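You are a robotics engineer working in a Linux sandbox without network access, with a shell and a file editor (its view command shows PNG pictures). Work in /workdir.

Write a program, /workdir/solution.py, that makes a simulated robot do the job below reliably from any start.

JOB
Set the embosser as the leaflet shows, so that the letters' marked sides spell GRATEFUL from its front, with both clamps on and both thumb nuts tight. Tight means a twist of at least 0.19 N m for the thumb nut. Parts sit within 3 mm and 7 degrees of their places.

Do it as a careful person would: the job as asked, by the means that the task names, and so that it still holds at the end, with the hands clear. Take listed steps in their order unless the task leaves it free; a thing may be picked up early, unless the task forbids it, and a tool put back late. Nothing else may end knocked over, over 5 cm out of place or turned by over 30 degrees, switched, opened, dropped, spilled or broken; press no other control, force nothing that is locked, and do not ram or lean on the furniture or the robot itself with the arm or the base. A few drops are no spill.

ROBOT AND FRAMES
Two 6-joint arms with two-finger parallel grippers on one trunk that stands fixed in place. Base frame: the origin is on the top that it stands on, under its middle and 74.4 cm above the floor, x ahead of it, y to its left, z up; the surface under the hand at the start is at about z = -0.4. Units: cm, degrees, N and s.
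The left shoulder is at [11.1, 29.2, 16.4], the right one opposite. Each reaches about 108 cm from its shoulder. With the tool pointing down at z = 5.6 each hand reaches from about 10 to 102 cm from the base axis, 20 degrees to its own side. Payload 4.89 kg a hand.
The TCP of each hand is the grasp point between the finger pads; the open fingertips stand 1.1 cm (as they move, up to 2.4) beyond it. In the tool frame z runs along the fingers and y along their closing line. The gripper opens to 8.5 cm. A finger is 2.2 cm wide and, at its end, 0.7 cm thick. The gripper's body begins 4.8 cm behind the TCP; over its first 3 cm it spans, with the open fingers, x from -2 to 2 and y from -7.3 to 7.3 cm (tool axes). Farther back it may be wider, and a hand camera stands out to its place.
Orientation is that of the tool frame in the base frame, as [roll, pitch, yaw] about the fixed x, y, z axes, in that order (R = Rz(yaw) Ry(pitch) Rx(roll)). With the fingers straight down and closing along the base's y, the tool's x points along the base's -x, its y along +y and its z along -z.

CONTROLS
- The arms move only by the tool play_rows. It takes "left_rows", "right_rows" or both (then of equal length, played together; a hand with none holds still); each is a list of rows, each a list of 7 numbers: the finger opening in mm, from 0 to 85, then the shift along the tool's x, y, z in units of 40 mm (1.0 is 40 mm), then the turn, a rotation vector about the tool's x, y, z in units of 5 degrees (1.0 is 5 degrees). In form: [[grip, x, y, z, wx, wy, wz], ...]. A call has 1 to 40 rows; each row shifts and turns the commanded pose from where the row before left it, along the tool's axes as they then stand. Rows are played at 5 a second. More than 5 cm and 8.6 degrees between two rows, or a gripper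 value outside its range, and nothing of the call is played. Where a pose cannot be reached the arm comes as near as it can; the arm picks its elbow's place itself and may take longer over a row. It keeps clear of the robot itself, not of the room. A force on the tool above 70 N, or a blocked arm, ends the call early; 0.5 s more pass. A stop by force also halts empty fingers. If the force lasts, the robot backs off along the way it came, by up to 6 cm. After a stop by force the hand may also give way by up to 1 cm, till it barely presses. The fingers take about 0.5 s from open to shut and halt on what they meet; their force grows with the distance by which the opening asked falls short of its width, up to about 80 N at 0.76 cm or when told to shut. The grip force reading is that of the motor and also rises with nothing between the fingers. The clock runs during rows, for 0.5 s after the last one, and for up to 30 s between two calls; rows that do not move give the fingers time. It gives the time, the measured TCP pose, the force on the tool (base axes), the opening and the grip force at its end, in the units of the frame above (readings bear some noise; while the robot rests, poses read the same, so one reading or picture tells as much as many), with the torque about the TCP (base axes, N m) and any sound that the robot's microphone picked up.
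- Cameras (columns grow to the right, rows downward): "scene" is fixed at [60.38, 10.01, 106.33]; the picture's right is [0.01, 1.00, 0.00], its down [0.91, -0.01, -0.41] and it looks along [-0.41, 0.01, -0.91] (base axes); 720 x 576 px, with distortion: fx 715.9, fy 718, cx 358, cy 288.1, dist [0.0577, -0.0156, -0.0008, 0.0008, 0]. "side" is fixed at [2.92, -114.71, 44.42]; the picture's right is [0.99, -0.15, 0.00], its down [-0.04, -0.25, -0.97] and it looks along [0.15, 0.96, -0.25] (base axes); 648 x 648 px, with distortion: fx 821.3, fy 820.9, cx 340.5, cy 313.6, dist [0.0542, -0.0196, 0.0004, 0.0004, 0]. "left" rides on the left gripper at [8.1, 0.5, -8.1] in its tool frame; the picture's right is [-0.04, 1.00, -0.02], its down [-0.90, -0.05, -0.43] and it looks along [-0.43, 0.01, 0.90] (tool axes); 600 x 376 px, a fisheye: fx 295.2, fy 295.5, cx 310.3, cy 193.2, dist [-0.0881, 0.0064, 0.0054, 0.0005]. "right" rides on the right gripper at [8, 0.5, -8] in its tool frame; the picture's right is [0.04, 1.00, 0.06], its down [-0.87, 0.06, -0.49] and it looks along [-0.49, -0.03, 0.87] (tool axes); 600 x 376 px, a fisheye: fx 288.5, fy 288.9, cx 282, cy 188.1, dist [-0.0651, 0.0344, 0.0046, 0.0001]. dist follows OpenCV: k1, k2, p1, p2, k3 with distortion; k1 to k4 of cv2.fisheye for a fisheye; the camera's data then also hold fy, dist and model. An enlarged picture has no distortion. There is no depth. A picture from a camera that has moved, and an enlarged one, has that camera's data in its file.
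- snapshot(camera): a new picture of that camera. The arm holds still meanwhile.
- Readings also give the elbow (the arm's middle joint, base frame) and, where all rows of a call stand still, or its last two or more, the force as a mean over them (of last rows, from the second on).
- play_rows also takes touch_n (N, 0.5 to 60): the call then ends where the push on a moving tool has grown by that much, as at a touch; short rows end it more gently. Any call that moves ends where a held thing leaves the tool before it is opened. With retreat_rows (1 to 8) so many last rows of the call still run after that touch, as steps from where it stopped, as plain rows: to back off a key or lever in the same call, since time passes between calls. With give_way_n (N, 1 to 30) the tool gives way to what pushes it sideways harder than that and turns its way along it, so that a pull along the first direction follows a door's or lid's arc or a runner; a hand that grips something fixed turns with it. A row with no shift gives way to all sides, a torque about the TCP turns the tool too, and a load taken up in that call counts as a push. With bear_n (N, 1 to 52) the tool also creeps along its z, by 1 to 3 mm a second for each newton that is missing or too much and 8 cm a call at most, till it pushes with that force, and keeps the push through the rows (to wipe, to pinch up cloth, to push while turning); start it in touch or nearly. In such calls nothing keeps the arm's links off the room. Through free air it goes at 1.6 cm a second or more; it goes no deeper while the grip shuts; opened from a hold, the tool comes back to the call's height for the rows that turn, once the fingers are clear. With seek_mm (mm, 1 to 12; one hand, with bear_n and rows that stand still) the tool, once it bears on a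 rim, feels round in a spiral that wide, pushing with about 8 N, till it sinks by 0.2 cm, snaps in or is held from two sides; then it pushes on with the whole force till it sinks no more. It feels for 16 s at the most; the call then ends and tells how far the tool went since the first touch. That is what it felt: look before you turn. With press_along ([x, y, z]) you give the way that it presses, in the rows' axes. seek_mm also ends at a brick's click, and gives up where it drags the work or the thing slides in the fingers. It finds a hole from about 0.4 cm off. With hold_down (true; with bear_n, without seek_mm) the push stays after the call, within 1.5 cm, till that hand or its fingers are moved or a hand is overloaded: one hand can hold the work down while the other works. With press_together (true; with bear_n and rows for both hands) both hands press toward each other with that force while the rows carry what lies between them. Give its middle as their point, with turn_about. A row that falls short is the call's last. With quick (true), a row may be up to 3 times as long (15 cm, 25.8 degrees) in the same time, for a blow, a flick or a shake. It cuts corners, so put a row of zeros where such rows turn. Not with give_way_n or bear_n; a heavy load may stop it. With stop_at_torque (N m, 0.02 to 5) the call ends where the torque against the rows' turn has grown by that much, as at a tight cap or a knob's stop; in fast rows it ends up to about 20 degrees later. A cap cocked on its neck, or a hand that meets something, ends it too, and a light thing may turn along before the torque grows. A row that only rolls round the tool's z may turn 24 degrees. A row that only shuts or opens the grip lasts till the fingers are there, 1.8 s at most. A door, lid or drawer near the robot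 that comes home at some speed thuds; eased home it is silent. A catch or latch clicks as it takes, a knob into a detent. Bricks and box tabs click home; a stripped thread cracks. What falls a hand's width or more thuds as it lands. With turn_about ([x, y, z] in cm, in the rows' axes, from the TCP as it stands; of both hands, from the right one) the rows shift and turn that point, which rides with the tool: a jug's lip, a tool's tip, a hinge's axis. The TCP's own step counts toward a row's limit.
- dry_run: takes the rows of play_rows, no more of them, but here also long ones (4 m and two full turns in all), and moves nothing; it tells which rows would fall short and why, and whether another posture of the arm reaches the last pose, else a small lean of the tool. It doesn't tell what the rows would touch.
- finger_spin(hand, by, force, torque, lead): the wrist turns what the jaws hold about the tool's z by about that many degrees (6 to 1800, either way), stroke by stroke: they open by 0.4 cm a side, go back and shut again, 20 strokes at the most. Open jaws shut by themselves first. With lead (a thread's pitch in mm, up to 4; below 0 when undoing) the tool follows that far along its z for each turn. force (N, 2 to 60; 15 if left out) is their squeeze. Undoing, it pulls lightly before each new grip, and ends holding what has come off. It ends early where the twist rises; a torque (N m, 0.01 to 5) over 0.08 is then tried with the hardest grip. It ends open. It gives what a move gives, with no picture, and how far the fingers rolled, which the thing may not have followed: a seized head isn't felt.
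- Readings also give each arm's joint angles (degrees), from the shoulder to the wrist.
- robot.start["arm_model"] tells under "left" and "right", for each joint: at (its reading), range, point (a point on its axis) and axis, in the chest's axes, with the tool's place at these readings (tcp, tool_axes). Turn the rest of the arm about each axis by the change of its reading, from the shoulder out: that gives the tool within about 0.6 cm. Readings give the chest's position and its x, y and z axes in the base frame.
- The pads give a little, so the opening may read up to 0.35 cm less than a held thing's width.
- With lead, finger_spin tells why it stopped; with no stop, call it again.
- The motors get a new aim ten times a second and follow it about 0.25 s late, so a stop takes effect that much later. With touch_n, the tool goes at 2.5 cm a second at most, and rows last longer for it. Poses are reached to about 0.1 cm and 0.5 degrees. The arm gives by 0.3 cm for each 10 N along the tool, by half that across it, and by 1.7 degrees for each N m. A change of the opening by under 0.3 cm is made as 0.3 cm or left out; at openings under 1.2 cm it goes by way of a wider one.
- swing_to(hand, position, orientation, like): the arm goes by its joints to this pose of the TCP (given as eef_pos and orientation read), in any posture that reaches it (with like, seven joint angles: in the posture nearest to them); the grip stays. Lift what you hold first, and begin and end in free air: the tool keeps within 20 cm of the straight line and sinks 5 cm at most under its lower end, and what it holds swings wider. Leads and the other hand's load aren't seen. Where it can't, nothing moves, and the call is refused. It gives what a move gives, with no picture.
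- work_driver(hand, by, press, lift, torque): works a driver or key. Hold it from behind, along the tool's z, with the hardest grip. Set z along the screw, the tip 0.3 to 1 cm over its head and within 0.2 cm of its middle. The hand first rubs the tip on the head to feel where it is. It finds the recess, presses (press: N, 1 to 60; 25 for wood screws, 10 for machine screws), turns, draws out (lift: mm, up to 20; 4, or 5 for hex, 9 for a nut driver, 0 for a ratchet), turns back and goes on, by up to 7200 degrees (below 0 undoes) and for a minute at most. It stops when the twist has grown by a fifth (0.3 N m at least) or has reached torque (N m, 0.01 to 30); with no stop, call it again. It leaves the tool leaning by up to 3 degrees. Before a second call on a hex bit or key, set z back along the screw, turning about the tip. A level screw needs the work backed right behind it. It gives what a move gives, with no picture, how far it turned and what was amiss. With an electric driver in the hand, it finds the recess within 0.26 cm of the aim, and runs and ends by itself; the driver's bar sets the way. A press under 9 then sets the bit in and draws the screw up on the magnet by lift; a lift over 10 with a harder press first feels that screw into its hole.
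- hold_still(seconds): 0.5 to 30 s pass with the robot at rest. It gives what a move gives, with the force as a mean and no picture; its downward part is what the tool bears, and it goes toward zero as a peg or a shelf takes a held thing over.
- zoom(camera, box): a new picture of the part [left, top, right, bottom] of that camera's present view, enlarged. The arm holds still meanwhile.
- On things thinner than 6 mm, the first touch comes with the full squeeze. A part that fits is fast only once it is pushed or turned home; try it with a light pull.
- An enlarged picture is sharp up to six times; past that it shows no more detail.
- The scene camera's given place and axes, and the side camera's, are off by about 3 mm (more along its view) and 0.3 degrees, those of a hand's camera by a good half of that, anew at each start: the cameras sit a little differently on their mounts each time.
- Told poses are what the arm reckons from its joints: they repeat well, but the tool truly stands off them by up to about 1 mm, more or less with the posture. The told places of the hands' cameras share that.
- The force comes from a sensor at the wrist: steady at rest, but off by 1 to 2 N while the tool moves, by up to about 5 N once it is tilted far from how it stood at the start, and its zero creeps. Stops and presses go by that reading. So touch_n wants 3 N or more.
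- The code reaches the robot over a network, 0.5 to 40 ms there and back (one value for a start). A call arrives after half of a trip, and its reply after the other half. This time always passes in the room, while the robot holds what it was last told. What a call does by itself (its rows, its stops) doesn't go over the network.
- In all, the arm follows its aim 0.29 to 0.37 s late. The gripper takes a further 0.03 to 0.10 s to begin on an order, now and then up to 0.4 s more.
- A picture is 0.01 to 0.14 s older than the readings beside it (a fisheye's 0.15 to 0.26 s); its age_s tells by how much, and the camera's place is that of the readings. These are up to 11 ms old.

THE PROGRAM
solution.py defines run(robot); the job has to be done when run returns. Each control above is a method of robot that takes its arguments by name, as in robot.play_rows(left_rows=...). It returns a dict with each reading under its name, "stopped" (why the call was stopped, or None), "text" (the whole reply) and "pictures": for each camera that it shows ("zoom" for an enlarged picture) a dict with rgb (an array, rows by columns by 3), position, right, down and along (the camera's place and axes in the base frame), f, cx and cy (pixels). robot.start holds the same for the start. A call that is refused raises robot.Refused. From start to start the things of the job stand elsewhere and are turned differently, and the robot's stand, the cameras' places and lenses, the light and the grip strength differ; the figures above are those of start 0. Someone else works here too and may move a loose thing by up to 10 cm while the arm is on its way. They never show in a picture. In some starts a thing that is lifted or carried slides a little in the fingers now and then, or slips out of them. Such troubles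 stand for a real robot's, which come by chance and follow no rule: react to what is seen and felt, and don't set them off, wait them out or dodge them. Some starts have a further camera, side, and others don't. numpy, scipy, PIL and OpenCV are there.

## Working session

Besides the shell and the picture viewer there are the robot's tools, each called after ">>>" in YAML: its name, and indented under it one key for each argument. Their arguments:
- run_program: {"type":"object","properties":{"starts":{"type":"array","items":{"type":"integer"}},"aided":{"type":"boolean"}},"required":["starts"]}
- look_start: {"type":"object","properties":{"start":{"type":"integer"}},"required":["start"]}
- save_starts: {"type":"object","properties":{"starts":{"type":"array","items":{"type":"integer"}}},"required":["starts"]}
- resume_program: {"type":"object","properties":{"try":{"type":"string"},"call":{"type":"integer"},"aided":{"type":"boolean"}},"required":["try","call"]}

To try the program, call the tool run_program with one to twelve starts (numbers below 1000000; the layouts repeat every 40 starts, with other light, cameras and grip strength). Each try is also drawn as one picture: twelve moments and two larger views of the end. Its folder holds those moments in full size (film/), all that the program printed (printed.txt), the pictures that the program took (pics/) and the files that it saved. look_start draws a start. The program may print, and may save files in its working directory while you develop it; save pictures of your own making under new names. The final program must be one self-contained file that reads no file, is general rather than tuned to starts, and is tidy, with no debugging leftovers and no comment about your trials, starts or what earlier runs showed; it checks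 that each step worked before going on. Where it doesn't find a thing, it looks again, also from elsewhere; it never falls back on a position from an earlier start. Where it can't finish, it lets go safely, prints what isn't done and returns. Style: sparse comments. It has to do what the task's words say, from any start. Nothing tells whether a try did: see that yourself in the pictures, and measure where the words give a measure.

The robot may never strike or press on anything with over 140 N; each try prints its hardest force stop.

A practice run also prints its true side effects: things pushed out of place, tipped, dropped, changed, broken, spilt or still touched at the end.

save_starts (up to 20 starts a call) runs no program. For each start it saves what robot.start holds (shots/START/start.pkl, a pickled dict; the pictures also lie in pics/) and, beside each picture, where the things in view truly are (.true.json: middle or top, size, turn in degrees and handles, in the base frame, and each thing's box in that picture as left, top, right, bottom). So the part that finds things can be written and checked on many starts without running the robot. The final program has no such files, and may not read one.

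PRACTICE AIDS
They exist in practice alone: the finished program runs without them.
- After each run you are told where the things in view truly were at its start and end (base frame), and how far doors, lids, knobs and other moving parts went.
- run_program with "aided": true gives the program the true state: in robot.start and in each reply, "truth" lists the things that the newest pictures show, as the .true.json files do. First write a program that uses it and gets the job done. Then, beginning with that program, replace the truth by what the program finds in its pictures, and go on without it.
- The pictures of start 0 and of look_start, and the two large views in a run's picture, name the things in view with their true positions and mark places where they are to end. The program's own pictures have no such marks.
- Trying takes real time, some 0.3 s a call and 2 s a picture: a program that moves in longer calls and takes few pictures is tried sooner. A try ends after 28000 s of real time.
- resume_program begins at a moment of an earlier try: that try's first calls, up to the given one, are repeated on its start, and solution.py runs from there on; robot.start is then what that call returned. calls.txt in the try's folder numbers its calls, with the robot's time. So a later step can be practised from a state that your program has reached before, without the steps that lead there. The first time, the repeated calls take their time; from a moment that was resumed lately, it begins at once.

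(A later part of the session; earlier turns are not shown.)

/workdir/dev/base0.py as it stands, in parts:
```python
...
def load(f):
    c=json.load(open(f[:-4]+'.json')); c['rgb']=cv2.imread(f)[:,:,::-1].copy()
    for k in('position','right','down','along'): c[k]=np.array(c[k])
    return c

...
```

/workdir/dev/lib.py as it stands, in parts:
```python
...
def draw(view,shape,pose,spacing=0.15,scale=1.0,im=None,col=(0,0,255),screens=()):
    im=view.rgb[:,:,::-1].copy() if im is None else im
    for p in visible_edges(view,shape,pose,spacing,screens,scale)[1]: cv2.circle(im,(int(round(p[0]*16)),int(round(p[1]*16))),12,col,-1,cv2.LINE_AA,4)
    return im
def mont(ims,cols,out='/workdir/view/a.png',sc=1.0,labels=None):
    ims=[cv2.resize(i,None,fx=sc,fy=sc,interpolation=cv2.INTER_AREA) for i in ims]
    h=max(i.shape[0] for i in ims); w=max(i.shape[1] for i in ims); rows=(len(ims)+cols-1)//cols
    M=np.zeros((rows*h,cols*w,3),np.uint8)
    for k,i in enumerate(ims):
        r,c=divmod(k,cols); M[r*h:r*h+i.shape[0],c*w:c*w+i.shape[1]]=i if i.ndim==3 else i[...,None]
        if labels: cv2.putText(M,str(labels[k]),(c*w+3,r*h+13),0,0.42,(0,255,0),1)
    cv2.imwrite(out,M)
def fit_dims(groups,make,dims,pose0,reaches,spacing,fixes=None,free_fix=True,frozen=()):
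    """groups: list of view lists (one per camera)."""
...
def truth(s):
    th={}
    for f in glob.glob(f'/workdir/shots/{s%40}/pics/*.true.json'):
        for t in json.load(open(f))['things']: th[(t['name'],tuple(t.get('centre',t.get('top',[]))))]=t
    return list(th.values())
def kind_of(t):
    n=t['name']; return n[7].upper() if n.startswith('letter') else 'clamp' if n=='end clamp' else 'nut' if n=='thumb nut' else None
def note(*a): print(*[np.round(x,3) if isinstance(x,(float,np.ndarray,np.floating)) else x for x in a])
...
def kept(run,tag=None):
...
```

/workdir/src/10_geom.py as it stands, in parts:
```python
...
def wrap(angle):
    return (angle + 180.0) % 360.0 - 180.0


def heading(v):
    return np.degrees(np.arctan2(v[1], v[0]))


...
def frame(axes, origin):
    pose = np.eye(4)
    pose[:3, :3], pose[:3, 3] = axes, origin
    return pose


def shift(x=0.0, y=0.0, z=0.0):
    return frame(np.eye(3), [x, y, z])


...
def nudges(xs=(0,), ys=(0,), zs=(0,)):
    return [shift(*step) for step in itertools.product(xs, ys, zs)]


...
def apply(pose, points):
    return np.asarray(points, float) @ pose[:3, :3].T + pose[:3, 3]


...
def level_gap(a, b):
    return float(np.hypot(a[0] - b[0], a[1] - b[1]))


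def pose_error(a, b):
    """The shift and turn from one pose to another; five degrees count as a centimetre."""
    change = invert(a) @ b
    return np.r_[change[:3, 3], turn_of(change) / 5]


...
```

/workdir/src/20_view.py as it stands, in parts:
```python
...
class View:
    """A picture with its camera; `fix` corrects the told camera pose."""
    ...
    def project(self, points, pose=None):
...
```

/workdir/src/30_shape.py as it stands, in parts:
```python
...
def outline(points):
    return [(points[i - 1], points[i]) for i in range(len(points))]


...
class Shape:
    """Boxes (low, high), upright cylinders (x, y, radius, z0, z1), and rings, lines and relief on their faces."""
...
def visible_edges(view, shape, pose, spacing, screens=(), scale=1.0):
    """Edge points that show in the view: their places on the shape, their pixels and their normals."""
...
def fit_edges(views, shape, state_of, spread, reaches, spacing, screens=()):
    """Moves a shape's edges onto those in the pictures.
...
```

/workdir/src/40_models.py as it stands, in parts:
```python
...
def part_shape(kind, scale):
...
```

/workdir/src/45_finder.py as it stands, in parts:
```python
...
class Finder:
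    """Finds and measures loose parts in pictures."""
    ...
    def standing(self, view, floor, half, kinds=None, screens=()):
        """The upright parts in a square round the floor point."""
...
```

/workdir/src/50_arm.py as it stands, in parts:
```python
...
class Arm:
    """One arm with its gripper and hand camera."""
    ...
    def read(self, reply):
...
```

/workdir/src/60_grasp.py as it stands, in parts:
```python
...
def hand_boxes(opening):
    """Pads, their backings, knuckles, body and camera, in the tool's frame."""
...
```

View /workdir/view/a.png

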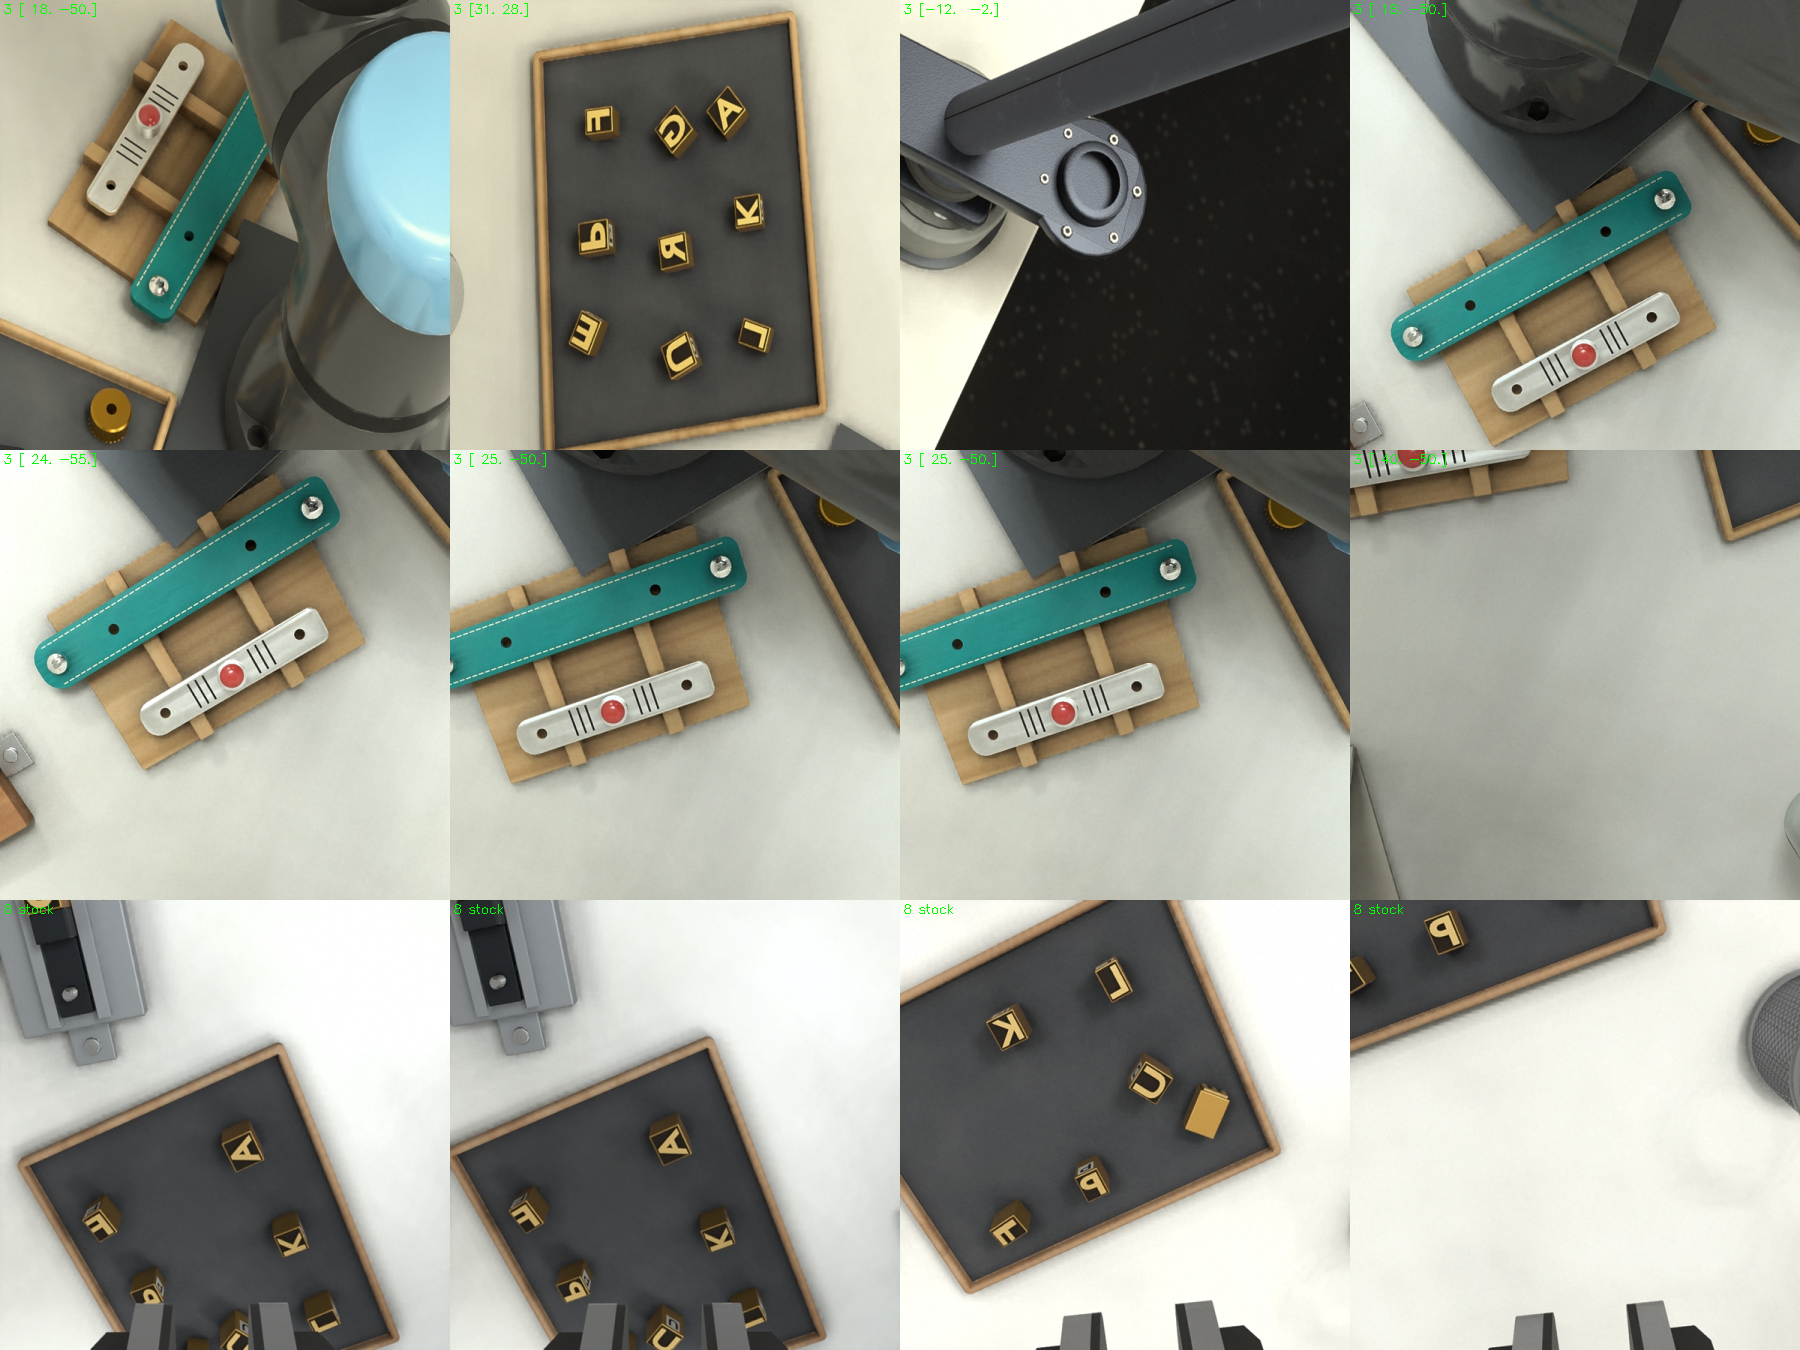

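```bash
cd /workdir; grep -v '^$' runs/016_start1/printed.txt | cut -c1-260 | grep -v 'view share' | awk '/SEAT letter A/{f=1} f' | head -24; tail -32 runs/016_start1/calls.txt | cut -c1-150 | head -20; grep held runs/016_start8/printed.txt | cut -c1-100; python3 - <<'E'
exec(open('/workdir/dev/lib.py').read())
class R: start=pickle.load(open('/workdir/shots/1/start.pkl','rb'))
for s in('left','right'):
    a=Arm(R,s); print(a.base,a.upper,a.fore,a.offset,a.knuckle,a.length, R.start['arm_model'][s]['range'])
E
```

```text
SEAT letter A [0.04, 0.01, -0.01, -0.0, 0.0, -0.03] 0.876 1.185 229.1
stock [13.65, -19.12] T:1.2 L:1.0 nut:1.3 nut:1.4 clamp:1.3 clamp:1.0 | clamp:0.9
resync [0.12, -0.25, 0.16, 0.02, -0.02, 0.06]
CAL right 6 0.69 [32.75, 2.96, 0.96] -98.644 1.056 [-0.06, 0.15, 0.1] [0.04, -0.11, -0.22]
stock [13.63, -19.11] T:1.2 nut:1.2 nut:1.1 clamp:1.5 | 
PLAN letter T right [0.25, -0.0, 3.75] lean 12.0 open 0.9 cost 0.821
  close T [0.0, -0.06, -0.08, 0.0, 0.0, 0.27] z 0.371 0.976 1.189
  grip [13.57, -19.05, -0.38] -156.428 1.94 1.908 [-0.7, 0.2, 0.0] 29.2
  held [-0.03, 0.05, -0.04, 0.56, 0.34, -0.09] 0.858 1.173 1.94
  held [-0.04, 0.01, 0.03, 0.12, 0.14, -0.16] 0.873 1.176 1.94
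  down True [0.41, -0.0, -0.07] [-0.4, 0.6, 0.8]
  held [-0.03, -0.01, -0.02, -0.05, -0.01, -0.02] 0.812 1.172 1.94
  side False [-0.11, -0.01, -0.08] [0.3, 0.0, -0.1]
SEAT letter T [-0.02, -0.01, -0.01, -0.0, 0.0, 0.22] 0.925 1.186 323.2
stock [43.65, 38.88] L:1.2 U:1.2 P:1.2 E:1.2 F:1.1 | K:1.0
PLAN letter E right [0.6, -0.0, 3.57] lean 0.0 open 0.9 cost 0.003
GAP [-2.14, 2.14, -19.08, 0.47, 0.21, 6.26] ['time: 335.8', 'right hand out of reach, approached as far as the arm can: row 15 (row 15: joint 3 at its end (1 is at the shoulder); short by 0.5 cm and 4.0 degrees)', "right joints allow a turn about the tool's z 
letter E: the right arm did not get there: it fell short
dry 21 right hand would fall short: row 1, 2, 3, 4 (row 1: joint 3 at its end (1 is at the shoulder); short by 2.8 cm and 0.0 degrees; another posture of the arm reaches the last pose)
dry 26 right hand would fall short: row 1, 2, 3, 4 (row 1: joint 3 at its end (1 is at the shoulder); short by 2.8 cm and 0.0 degrees; another posture of the arm reaches the last pose)
dry 16 right hand would fall short: row 1, 2, 3, 4 (row 1: joint 3 at its end (1 is at the shoulder); short by 2.8 cm and 0.0 degrees; another posture of the arm reaches the last pose)
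GAP [123.81, -51.37, 10.88, 0.5, 0.39, 10.75] ['time: 340.4', 'right hand out of reach, approached as far as the arm can: row 1 (row 1: joint 3 at its end (1 is at the shoulder); short by 4.0 cm and 7.0 degrees)', "right joints allow a turn about the tool's z 
letter E: the right arm did not get there: it fell short
dry 21 right hand would fall short: row 1, 2, 3, 4 (row 1: joint 3 at its end (1 is at the shoulder); short by 2.1 cm and 0.0 degrees; another posture of the arm reaches the last pose)
161 317.9 s zoom
162 319.8 s play_rows
163 321.3 s play_rows
164 323.2 s play_rows
165 323.2 s zoom
166 326.1 s dry_run
167 329.8 s play_rows
168 329.8 s zoom
169 332.1 s dry_run
170 332.1 s dry_run
171 335.8 s play_rows
172 335.8 s snapshot
173 338.6 s dry_run
174 338.7 s dry_run
175 338.7 s dry_run
176 339.6 s play_rows
177 340.4 s play_rows
178 340.4 s snapshot
179 343.4 s dry_run
180 343.4 s dry_run
  held [-0.0, -0.08, -0.1, 0.11, 0.26, -0.75] 0.851 1.702 1.92
  held [0.03, 0.02, -0.12, -0.62, -2.32, 0.31] 0.848 1.697 1.92
  held [0.06, 0.04, -0.0, -0.03, -0.66, 0.01] 0.949 1.184 1.92
  held [0.03, -0.01, -0.03, -0.11, -0.11, -0.05] 0.889 1.168 1.92
  held [-0.09, -0.0, 0.06, -0.01, 0.43, 0.03] 0.916 1.178 1.92
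  held [0.03, 0.04, -0.07, 0.06, -0.47, 0.11] 0.965 1.179 1.92
  held [0.03, 0.02, 0.05, 0.05, -0.18, 0.1] 0.881 1.13 1.92
  held [-0.1, -0.0, 0.04, 0.0, 0.57, -0.01] 0.902 1.162 1.92
  held [0.03, 0.01, -0.05, 0.02, -0.63, -0.27] 0.868 1.175 1.92
STOP stopped in row 5 (right hand): the held thing left the tool; the commanded pose is now the meas
letter A: the right arm did not get there: stopped in row 5 (right hand): the held thing left the to
  held [-0.05, -0.03, 0.01, -0.31, 0.65, -0.02] 0.961 1.16 1.92
  held [0.02, 0.02, -0.07, 0.08, 0.1, -0.06] 0.894 1.173 1.92
  held [0.03, -0.02, 0.0, 0.04, 0.02, 0.03] 0.871 1.172 1.92
  held [-0.05, 0.01, 0.02, 0.05, -0.16, -0.07] 0.95 1.165 1.92
  held [-0.09, -0.02, -0.17, -0.07, 0.64, 0.16] 0.829 1.184 1.92
  held [-0.01, 0.05, 0.03, 0.07, 0.07, 0.01] 0.914 1.141 1.92
  held [-0.01, 0.01, -0.02, 0.05, -0.14, -0.09] 0.854 1.134 1.92
  held [0.05, -0.04, 0.05, -0.02, 0.77, 0.11] 0.931 1.146 1.92
STOP stopped in row 5 (left hand): the held thing left the tool; the commanded pose is now the measu
letter E: the left arm did not get there: stopped in row 5 (left hand): the held thing left the tool
[ 6.   41.99 16.41] 42.505236003227765 39.201989158725546 -13.396223000000003 9.999613000000002 24.208884 [[-170.0, 170.0], [-95.0, 112.0], [0.0, 0.0], [2.0, 164.0], [-66.0, 273.0], [-170.0, 170.0], [-175.0, 175.0]]
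[  6.   -42.01  16.41] 42.50916004331308 39.19897946457842 13.401516 9.999749000000005 24.206322000000004 [[-170.0, 170.0], [-95.0, 112.0], [0.0, 0.0], [2.0, 164.0], [-66.0, 273.0], [-170.0, 170.0], [-175.0, 175.0]]
```

```bash
cd /workdir && ls runs/016_start1/film runs/016_start6/pics | head -40; python3 - <<'E'
exec(open('/workdir/dev/lib.py').read())
ims=[cv2.imread(sorted(glob.glob('runs/016_start1/film/*.png'))[-1])]+[cv2.imread(sorted(glob.glob(f'runs/016_start{s}/pics/*scene.png'))[i]) for s,i in((1,-1),(3,0),(6,0),(4,0),(8,0))]
mont([cv2.resize(i,(600,480),interpolation=cv2.INTER_AREA) for i in ims],3)
E
```

```text
runs/016_start1/film:
00_0s.png
01_16s.png
02_46s.png
03_67s.png
04_86s.png
05_112s.png
06_137s.png
07_175s.png
08_212s.png
09_254s.png
10_314s.png
11_352s.png

runs/016_start6/pics:
000_left.json
000_left.png
000_right.json
000_right.png
000_scene.json
000_scene.png
000_side.json
000_side.png
006_scene.json
006_scene.png
007_zoom.json
007_zoom.png
008_zoom.json
008_zoom.png
009_zoom.json
009_zoom.png
016_zoom.json
016_zoom.png
021_zoom.json
021_zoom.png
025_zoom.json
025_zoom.png
031_zoom.json
031_zoom.png
037_zoom.json
```

View /workdir/view/a.png

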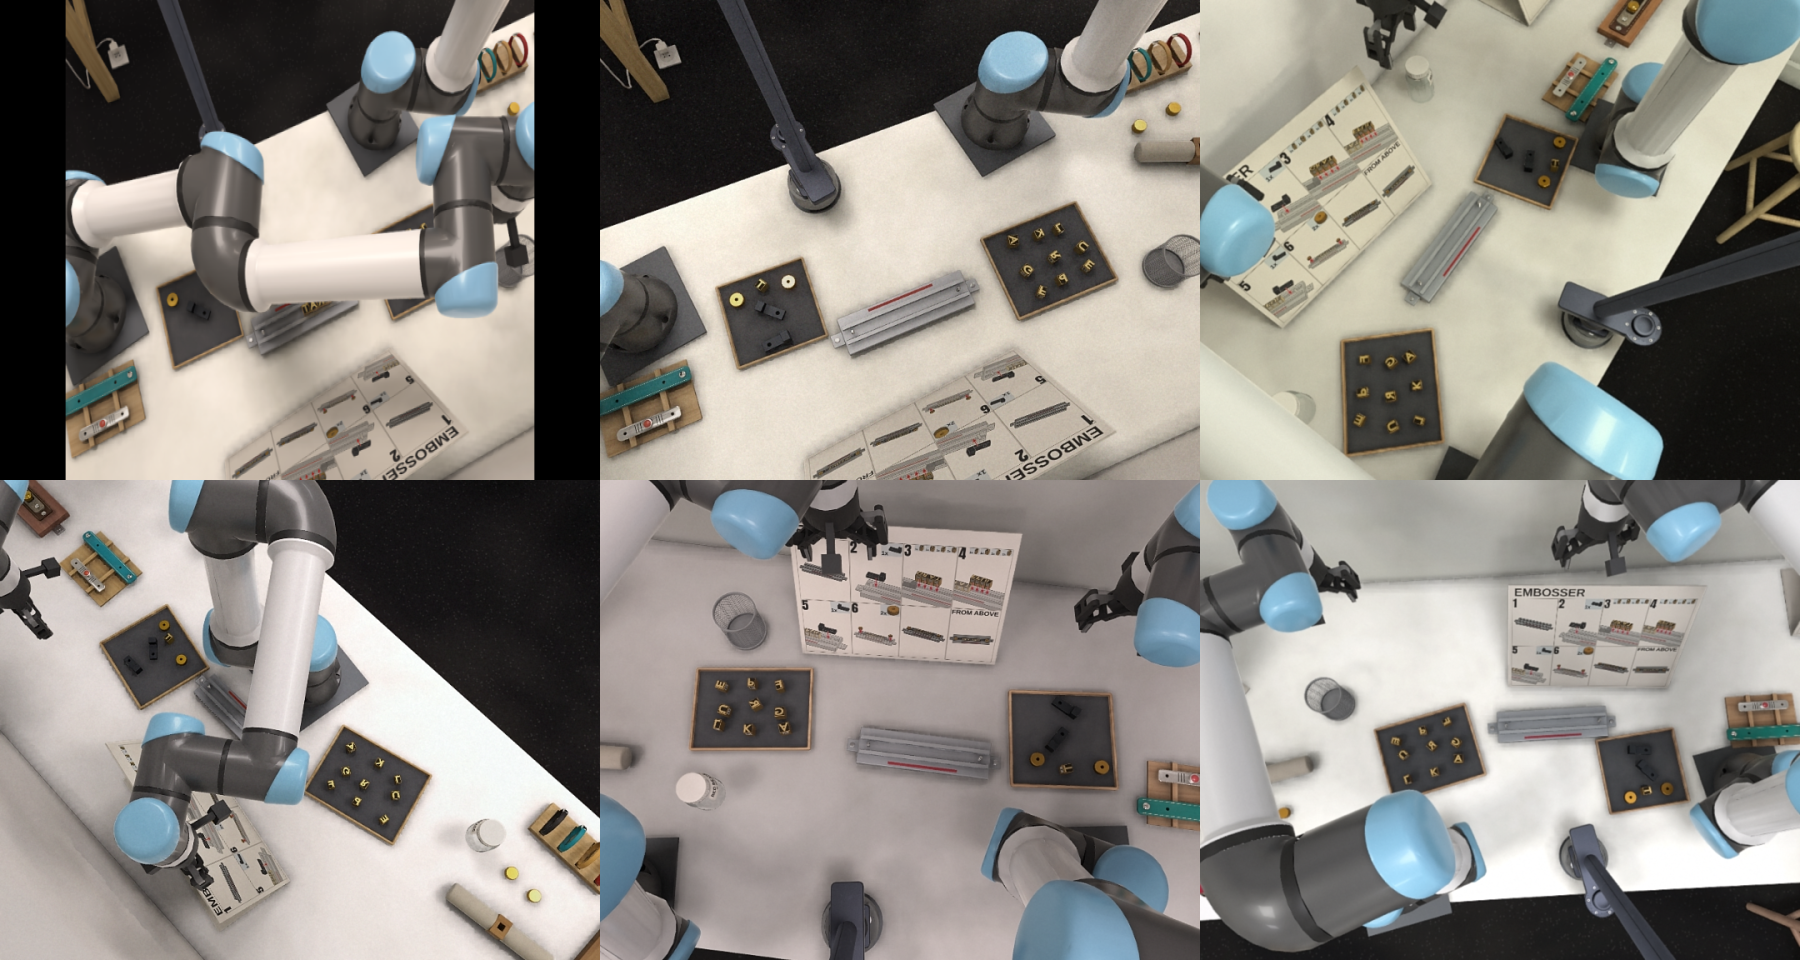

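```bash
cd /workdir && cat > dev/cands.py <<'E'
exec(open('/workdir/dev/lib.py').read())
SC=np.load('dev/scales2.npy'); out=[]
for r in sorted(glob.glob('runs/016_*'))+['runs/015_start7']:
  F=None
  for k in kept(r,'stock'):
    F=F or Finder(SC[k['start']%40])
    F.standing(k['view'],k['floor'],12.0); T=[x for x in truth(k['start']) if kind_of(x)]
    for rt,p in F.rated:
        ok=any(kind_of(x)==p.kind and level_gap(x['centre'],p.middle)<1.3 and (p.kind=='nut' or abs(wrap(x['yaw']-heading(p.pose[:3,0])))<8) for x in T)
        if p.score>.38 or ok: out.append(dict(file=k['file'],cam=k['cam'],campose=k['campose'],kind=p.kind,pose=p.pose,score=p.score,ok=ok,start=k['start'],rt=rt))
pickle.dump(out,open('dev/cands.pkl','wb')); print(len(out))
E
time python3 dev/cands.py
cat > /tmp/v1.py <<'E'
exec(open('/workdir/dev/lib.py').read())
C=pickle.load(open('dev/cands.pkl','rb')); SC=np.load('dev/scales2.npy')
def crop(c):
    v=View(dict(c['cam'],rgb=cv2.imread(c['file'])[:,:,::-1])); v.pose=c['campose']; sh=part_shape(c['kind'],SC[c['start']%40])
    im=draw(v,sh,c['pose'],.5); m=v.project(apply(c['pose'],sh.middle))
    return cv2.getRectSubPix(im,(170,170),(float(np.clip(m[0],0,599)),float(np.clip(m[1],0,599))))
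ims=[];L=[]
for sel,ok,n in(('clamp',False,20),('clamp',True,10),('nut',False,10),('nut',True,10),('GRATEFUL',False,10),('GRATEFUL',True,10)):
    S=sorted([c for c in C if c['kind'] in sel and c['ok']==ok],key=lambda c:c['rt']*(1 if ok else -1))[:n]
    ims+=[crop(c) for c in S]; L+=[f"{c['kind']} {int(ok)} {c['score']:.2f} {c['rt']:.2f}" for c in S]
mont(ims,10,labels=L)
E
python3 /tmp/v1.py; cat dev/clutter.py
```

```text
1087
from lib import *
R=pickle.load(open('dev/rails.pkl','rb'))
for s in range(40):
    if s not in R or R[s][0]<.12: continue
    rail=R[s][1]; T=truth(s); parts=[t for t in T if kind_of(t)]
    pts=np.concatenate([np.linspace(t['centre'],apply(rail,[x,0,0]),30) for t in parts for x in(-11,11)])
    o=[]
    for t in T:
        if t['size'][2]>3.2 and 'centre' in t:
            p=shift(*t['centre'])@turn(z=t['yaw']); l=apply(invert(p),pts)[:,:2]
            d=np.linalg.norm(np.maximum(np.abs(l)-np.array(t['size'][:2])/2,0),axis=1).min()
            if d<16: o.append((t['name'],t['size'][2],round(float(d),1),np.round(apply(invert(rail),t['centre'])[:2]).tolist()))
    L=apply(invert(rail),[t['centre'] for t in parts])
    print(s,len(parts),np.round(L[:,:2].min(0)),np.round(L[:,:2].max(0)),o)
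real	2m28.843s
user	2m50.160s
sys	0m3.675s
```

View /workdir/view/a.png

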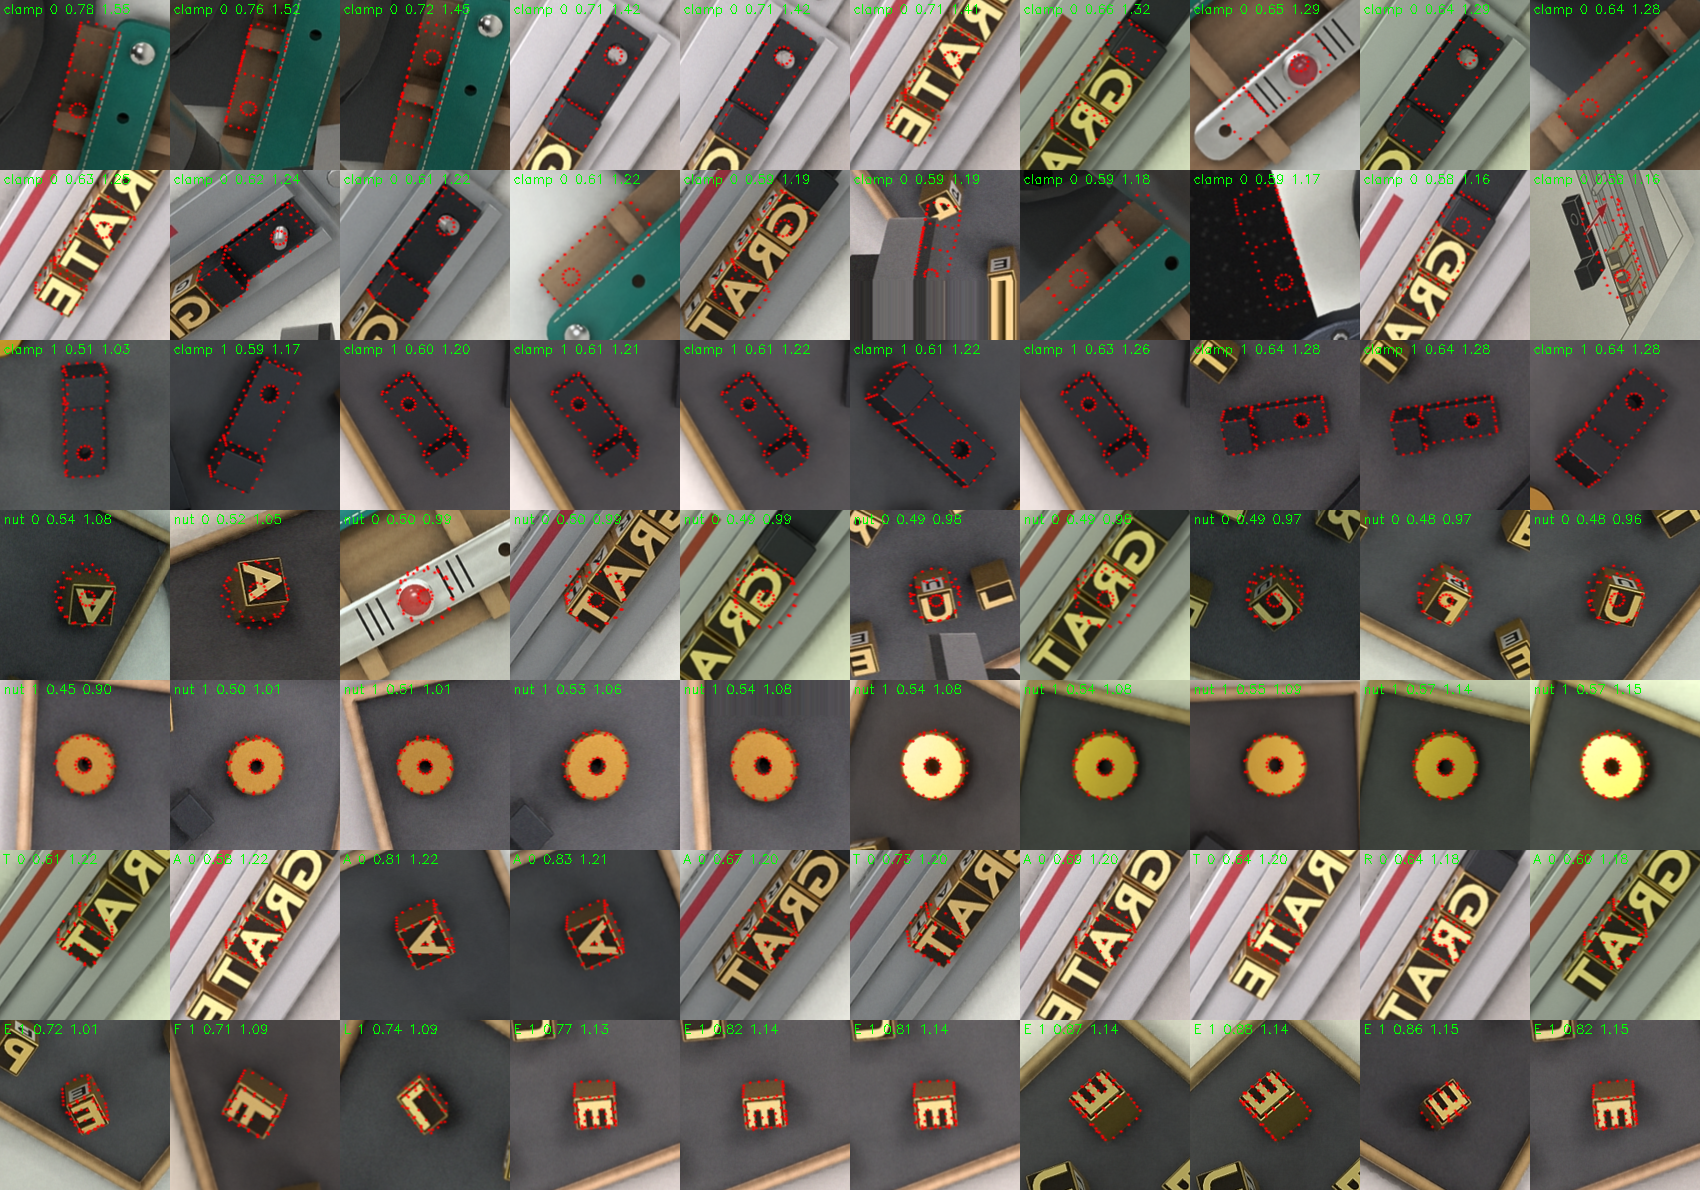

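```bash
cd /workdir && cat > dev/padtest.py <<'E'
exec(open('/workdir/dev/lib.py').read())
ims=[]
for r in sorted(glob.glob('runs/016_*')):
    s=int(r.split('start')[1])
    class R: start=pickle.load(open(f'shots/{s}/start.pkl','rb'))
    for k in kept(r,'cal'):
        a=Arm(R,k['side']); v=View(R.start['pictures'][k['side']])
        sh=Shape(1.0,hand_boxes(8.5)[:2]); rot=frame(k['fix'][:3,:3],0)
        best=max((fit_edges([v],sh,lambda x:(a.pose,1.0,n@shift(*x)@rot),[.2,.2,.4],[.25,.2,.15,.1,.07,.07,.07],.1) for n in nudges((-.2,0,.2),(-.2,0,.2),(-.4,0,.4))),key=lambda e:e[1])
        (_,_,fix),share=best; v.pose=v.told@fix
        note(s,k['side'],a.width,share,fix[:3,3],'diff tool axes',a.mount[:3,:3]@(fix[:3,3]-k['fix'][:3,3]))
        im=cv2.resize(v.rgb[:,:,::-1],None,fx=3,fy=3,interpolation=cv2.INTER_CUBIC)
        for p in visible_edges(v,sh,a.pose,.2)[1]: cv2.circle(im,(int((p[0]*3+1)*16),int((p[1]*3+1)*16)),14,(0,0,255),-1,cv2.LINE_AA,4)
        ims.append(im[600:1100,450:1350])
mont(ims[:4],2)
E
python3 dev/padtest.py; python3 dev/clutter.py 2>&1 | grep -o "^[0-9]* \|('leaflet[^)]*)" | tr '\n' ' ' | sed 's/(.leaflet., [0-9.]*,//g'
```

```text
1 left 8.51 0.617 [ 0.066 -0.07   0.378] diff tool axes [ 0.002  0.021 -0.121]
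1 right 8.51 0.579 [-0.038  0.185  0.089] diff tool axes [-0.029  0.021 -0.027]
3 right 8.52 0.658 [-0.083  0.112  0.492] diff tool axes [ 0.048 -0.084 -0.096]
3 left 8.52 0.563 [ 0.125 -0.085 -0.094] diff tool axes [-0.015 -0.009 -0.092]
4 right 8.53 0.639 [-0.053  0.125 -0.131] diff tool axes [ 0.003 -0.041 -0.054]
4 left 8.53 0.538 [0.058 0.016 0.203] diff tool axes [-0.216  0.046  0.088]
6 right 8.53 0.51 [-0.062  0.351  0.469] diff tool axes [-0.22   0.031  0.032]
6 left 8.53 0.619 [ 0.36  -0.344 -0.172] diff tool axes [-0.065 -0.013  0.266]
7 left 8.51 0.556 [-0.003 -0.391 -0.682] diff tool axes [ 0.472 -0.254 -0.453]
7 right 8.51 0.634 [-0.054  0.082  0.425] diff tool axes [ 0.019 -0.003 -0.086]
8 right 8.52 0.582 [-0.164  0.043  0.156] diff tool axes [ 0.018  0.005 -0.051]
8 left 8.52 0.616 [ 0.193 -0.12  -0.104] diff tool axes [ 0.023 -0.021 -0.069]
0   13.2, [5.0, 25.0]) 1   9.1, [3.0, 26.0]) 2  3   9.6, [-10.0, 24.0]) 4   8.4, [-8.0, 28.0]) 5   1.0, [2.0, 17.0]) 7   11.7, [7.0, 24.0]) 8   8.7, [10.0, 18.0]) 9   10.0, [11.0, 20.0]) 10   12.0, [7.0, 28.0]) 11   12.4, [5.0, 26.0]) 12  13   8.7, [-1.0, 30.0]) 14   9.1, [-2.0, 25.0]) 15   12.0, [-2.0, 23.0]) 16   12.5, [12.0, 22.0]) 18   14.9, [-7.0, 25.0]) 19   11.6, [-3.0, 28.0]) 20   7.3, [0.0, 28.0]) 21   10.9, [6.0, 24.0]) 22   13.0, [8.0, 26.0]) 23   9.7, [4.0, 24.0]) 24   12.7, [-9.0, 27.0]) 25   13.6, [-10.0, 25.0]) 26   8.4, [10.0, 25.0]) 27   12.1, [-14.0, 22.0]) 28   7.6, [-1.0, 27.0]) 29   10.6, [-0.0, 27.0]) 30   6.7, [0.0, 23.0]) 31   10.0, [-8.0, 26.0]) 32   1.0, [-13.0, 17.0]) 33   12.7, [-14.0, 24.0]) 35   7.6, [-8.0, 21.0]) 36   12.8, [-6.0, 23.0]) 37   0.0, [-13.0, 14.0]) 38  39   9.2, [8.0, 23.0]) 
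```

View /workdir/view/a.png

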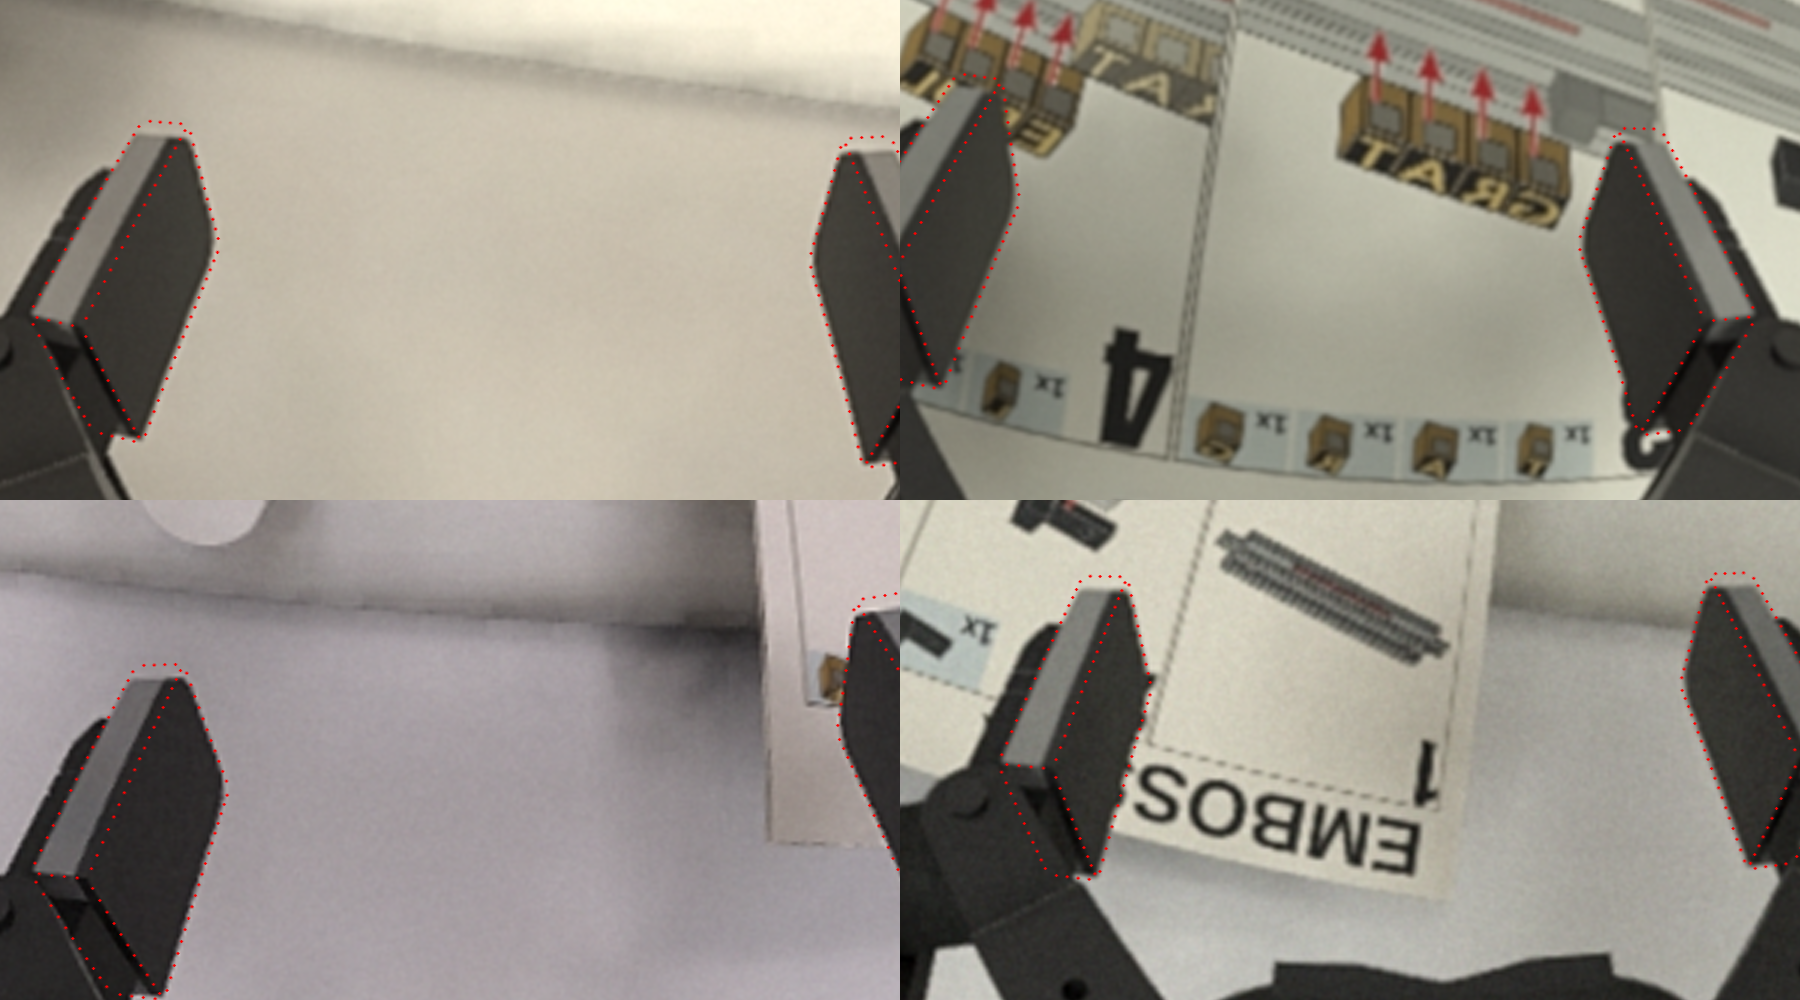

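```bash
cd /workdir && cat > dev/paddims.py <<'E'
exec(open('/workdir/dev/lib.py').read())
def mk(d):
    d=type('D',(),d)
    return Shape(1.0,[np.sort([(d.x0,s*d.y0,d.z0),(d.x1,s*d.y1,d.z1)],0) for s in(-1,1)],lines=[((d.x1,s*d.y2,d.z0),(d.x1,s*d.y2,d.z1)) for s in(-1,1)])
D=[]
import io,contextlib
for r in sorted(glob.glob('runs/016_*')):
    s=int(r.split('start')[1])
    class R: start=pickle.load(open(f'shots/{s}/start.pkl','rb'))
    for k in kept(r,'cal'):
        if s==6: continue
        a=Arm(R,k['side']); v=View(R.start['pictures'][k['side']],k['fix'])
        d=dict(x0=-1.1,x1=1.1,y0=4.26,y1=5.0,y2=4.45,z0=-2.65,z1=0.85)
        (p,_,_),sh=max((fit_edges([v],mk(d),lambda x:(a.pose@n@shift(*x),1.0,None),[.1,.1,.1],[.2,.15,.1,.07,.07],.1) for n in nudges((-.1,0,.1),(0,),(-.15,0,.15))),key=lambda e:e[1])
        with contextlib.redirect_stdout(io.StringIO()): d,st=fit_dims([[v]],mk,d,p,[.15,.1,.1,.07,.07,.07],.08,fixes=[k['fix']],free_fix=False)
        e=pose_error(a.pose,st[0][0]); row=[d['x0']+e[0],d['x1']+e[0],d['y0'],d['y1'],d['y2'],d['z0']+e[2],d['z1']+e[2],e[1]]
        D.append(row); note(s,k['side'],sh,np.array(row))
note(np.median(D,0))
E
python3 dev/paddims.py
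```

```text
1 left 0.603 [-1.159  1.213  4.327  4.861  4.329 -2.437  1.279 -0.019]
1 right 0.589 [-1.135  1.22   4.326  4.876  4.328 -2.531  1.195 -0.029]
3 right 0.62 [-1.12   1.035  4.275  4.948  4.42  -2.526  1.187  0.079]
3 left 0.564 [-1.047  1.068  4.279  4.977  4.426 -2.513  1.168  0.011]
4 right 0.63 [-1.052  1.066  4.268  4.97   4.428 -2.563  1.123  0.033]
4 left 0.586 [-1.176  1.205  4.325  4.862  4.326 -2.446  1.279 -0.046]
7 left 0.559 [-1.104e+00  1.008e+00  4.278e+00  4.976e+00  4.430e+00 -2.547e+00
  1.124e+00 -1.000e-03]
7 right 0.596 [-1.186e+00  1.202e+00  4.321e+00  4.847e+00  4.323e+00 -2.474e+00
  1.286e+00 -1.000e-03]
8 right 0.55 [-1.186  1.184  4.329  4.865  4.331 -2.493  1.257 -0.01 ]
8 left 0.596 [-1.091  1.029  4.275  4.97   4.428 -2.537  1.15   0.017]
[-1.128e+00  1.126e+00  4.300e+00  4.912e+00  4.375e+00 -2.519e+00
  1.191e+00 -1.000e-03]
```

```bash
cd /workdir && sed -i 's/d=dict(x0=-1.1,x1=1.1,y0=4.26,y1=5.0,y2=4.45,z0=-2.65,z1=0.85)/d=dict(x0=-1.08,x1=1.05,y0=4.275,y1=4.97,y2=4.43,z0=-2.54,z1=0.95)/' dev/paddims.py && cat >> dev/paddims.py <<'E'
im=cv2.resize(v.rgb[:,:,::-1],None,fx=4,fy=4,interpolation=cv2.INTER_CUBIC)
for p in visible_edges(v,mk(d),st[0][0],.2)[1]: cv2.circle(im,(int((p[0]*4+1.5)*16),int((p[1]*4+1.5)*16)),14,(0,0,255),-1,cv2.LINE_AA,4)
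cv2.imwrite('view/a.png',im[850:1450,600:1900])
E
python3 dev/paddims.py
```

```text
1 left 0.743 [-1.119  1.242  4.308  4.84   4.31  -2.46   1.242 -0.018]
1 right 0.687 [-1.092  1.251  4.304  4.85   4.306 -2.559  1.148 -0.03 ]
3 right 0.734 [-1.076  1.068  4.252  4.921  4.395 -2.552  1.139  0.081]
3 left 0.69 [-1.092  1.261  4.306  4.844  4.306 -2.476  1.23   0.006]
4 right 0.742 [-1.012  1.096  4.247  4.947  4.407 -2.592  1.076  0.033]
4 left 0.679 [-1.132  1.238  4.304  4.838  4.305 -2.475  1.231 -0.046]
7 left 0.686 [-1.154e+00  1.196e+00  4.305e+00  4.837e+00  4.306e+00 -2.513e+00
  1.190e+00  3.000e-03]
7 right 0.697 [-1.142e+00  1.235e+00  4.299e+00  4.822e+00  4.301e+00 -2.503e+00
  1.237e+00 -3.000e-03]
8 right 0.69 [-1.131  1.225  4.301  4.833  4.302 -2.53   1.193 -0.009]
8 left 0.739 [-1.149  1.22   4.304  4.83   4.304 -2.499  1.21   0.022]
[-1.125  1.23   4.304  4.839  4.306 -2.508  1.201  0.   ]
```

View /workdir/view/a.png

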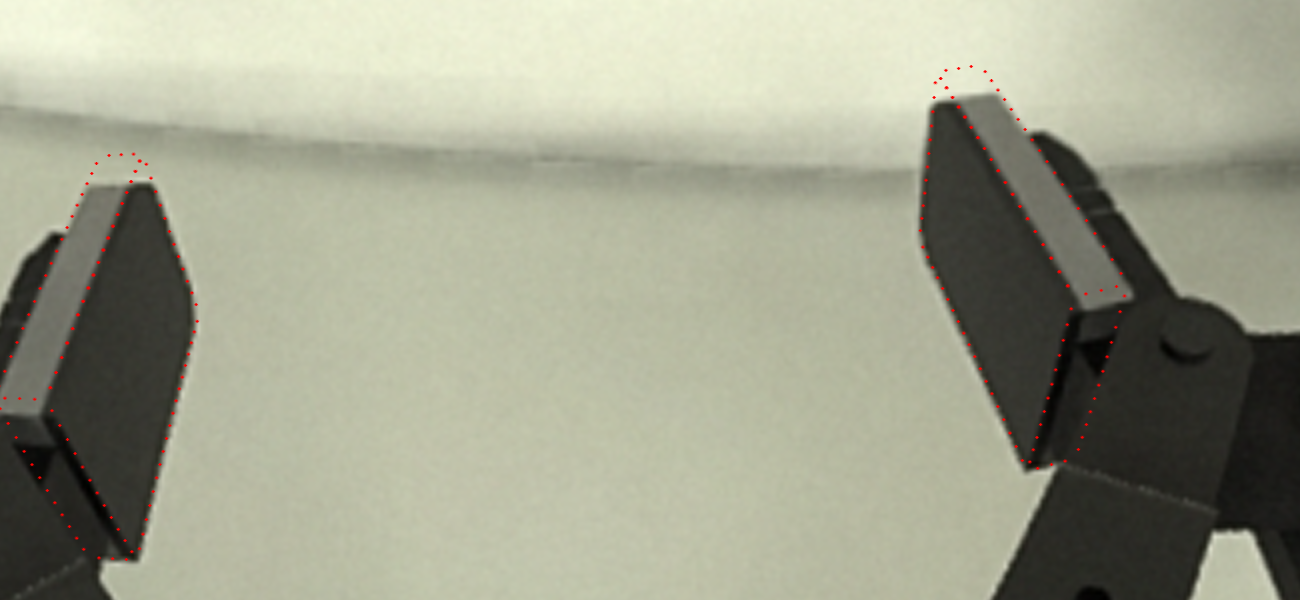

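```bash
cd /workdir && python3 - <<'E'
s=open('dev/paddims.py').read()
a=s.index("    return Shape(1.0,[np.sort"); b=s.index("D=[]")
s=s[:a]+'''    L=[]
    for s in(-1,1):
        L+=outline([(1.1,s*y,z) for y,z in((d.y2,d.z0),(d.y1,d.z0),(d.y1,d.z1),(d.y2,d.z1))])
        L+=[((-.8,s*4.27,d.tip),(.8,s*4.27,d.tip)),((d.x0,s*4.27,-2.4),(d.x0,s*4.27,.7))]
    return Shape(1.0,lines=L)
'''+s[b:]
s=s.replace("d=dict(x0=-1.08,x1=1.05,y0=4.275,y1=4.97,y2=4.43,z0=-2.54,z1=0.95)","d=dict(x0=-1.08,y1=4.93,y2=4.4,z0=-2.54,z1=0.9,tip=1.13)")
s=s.replace("row=[d['x0']+e[0],d['x1']+e[0],d['y0'],d['y1'],d['y2'],d['z0']+e[2],d['z1']+e[2],e[1]]","row=[*d.values(),*e[:3]]")
open('dev/paddims.py','w').write(s)
E
python3 dev/paddims.py
```

```text
1 left 0.975 [-0.94   5.025  4.476 -2.521  0.957  1.119 -0.105 -0.031  0.072]
1 right 0.932 [-1.086  4.922  4.371 -2.574  0.897  1.161  0.058 -0.029 -0.079]
3 right 0.977 [-1.034  4.963  4.429 -2.539  0.886  1.166 -0.079  0.077  0.018]
3 left 0.967 [-1.101  4.907  4.362 -2.553  0.812  1.199  0.071  0.006 -0.046]
4 right 0.949 [-0.831  5.122  4.562 -2.461  1.045  1.048 -0.23   0.027  0.086]
4 left 0.919 [-1.045  4.946  4.402 -2.542  0.888  1.156 -0.017 -0.047 -0.007]
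7 left 0.96 [-9.710e-01  4.998e+00  4.449e+00 -2.510e+00  9.200e-01  1.124e+00
 -1.200e-01 -3.000e-03 -9.000e-03]
7 right 0.959 [-1.106e+00  4.908e+00  4.379e+00 -2.570e+00  8.310e-01  1.205e+00
  2.000e-02  1.000e-03 -2.200e-02]
8 right 0.969 [-1.067e+00  4.931e+00  4.392e+00 -2.548e+00  8.520e-01  1.185e+00
 -4.000e-03 -1.000e-02 -5.400e-02]
8 left 0.974 [-0.945  5.019  4.473 -2.508  0.949  1.112 -0.138  0.014  0.036]
[-1.039e+00  4.954e+00  4.416e+00 -2.540e+00  8.930e-01  1.159e+00
 -4.800e-02 -1.000e-03 -8.000e-03]
```

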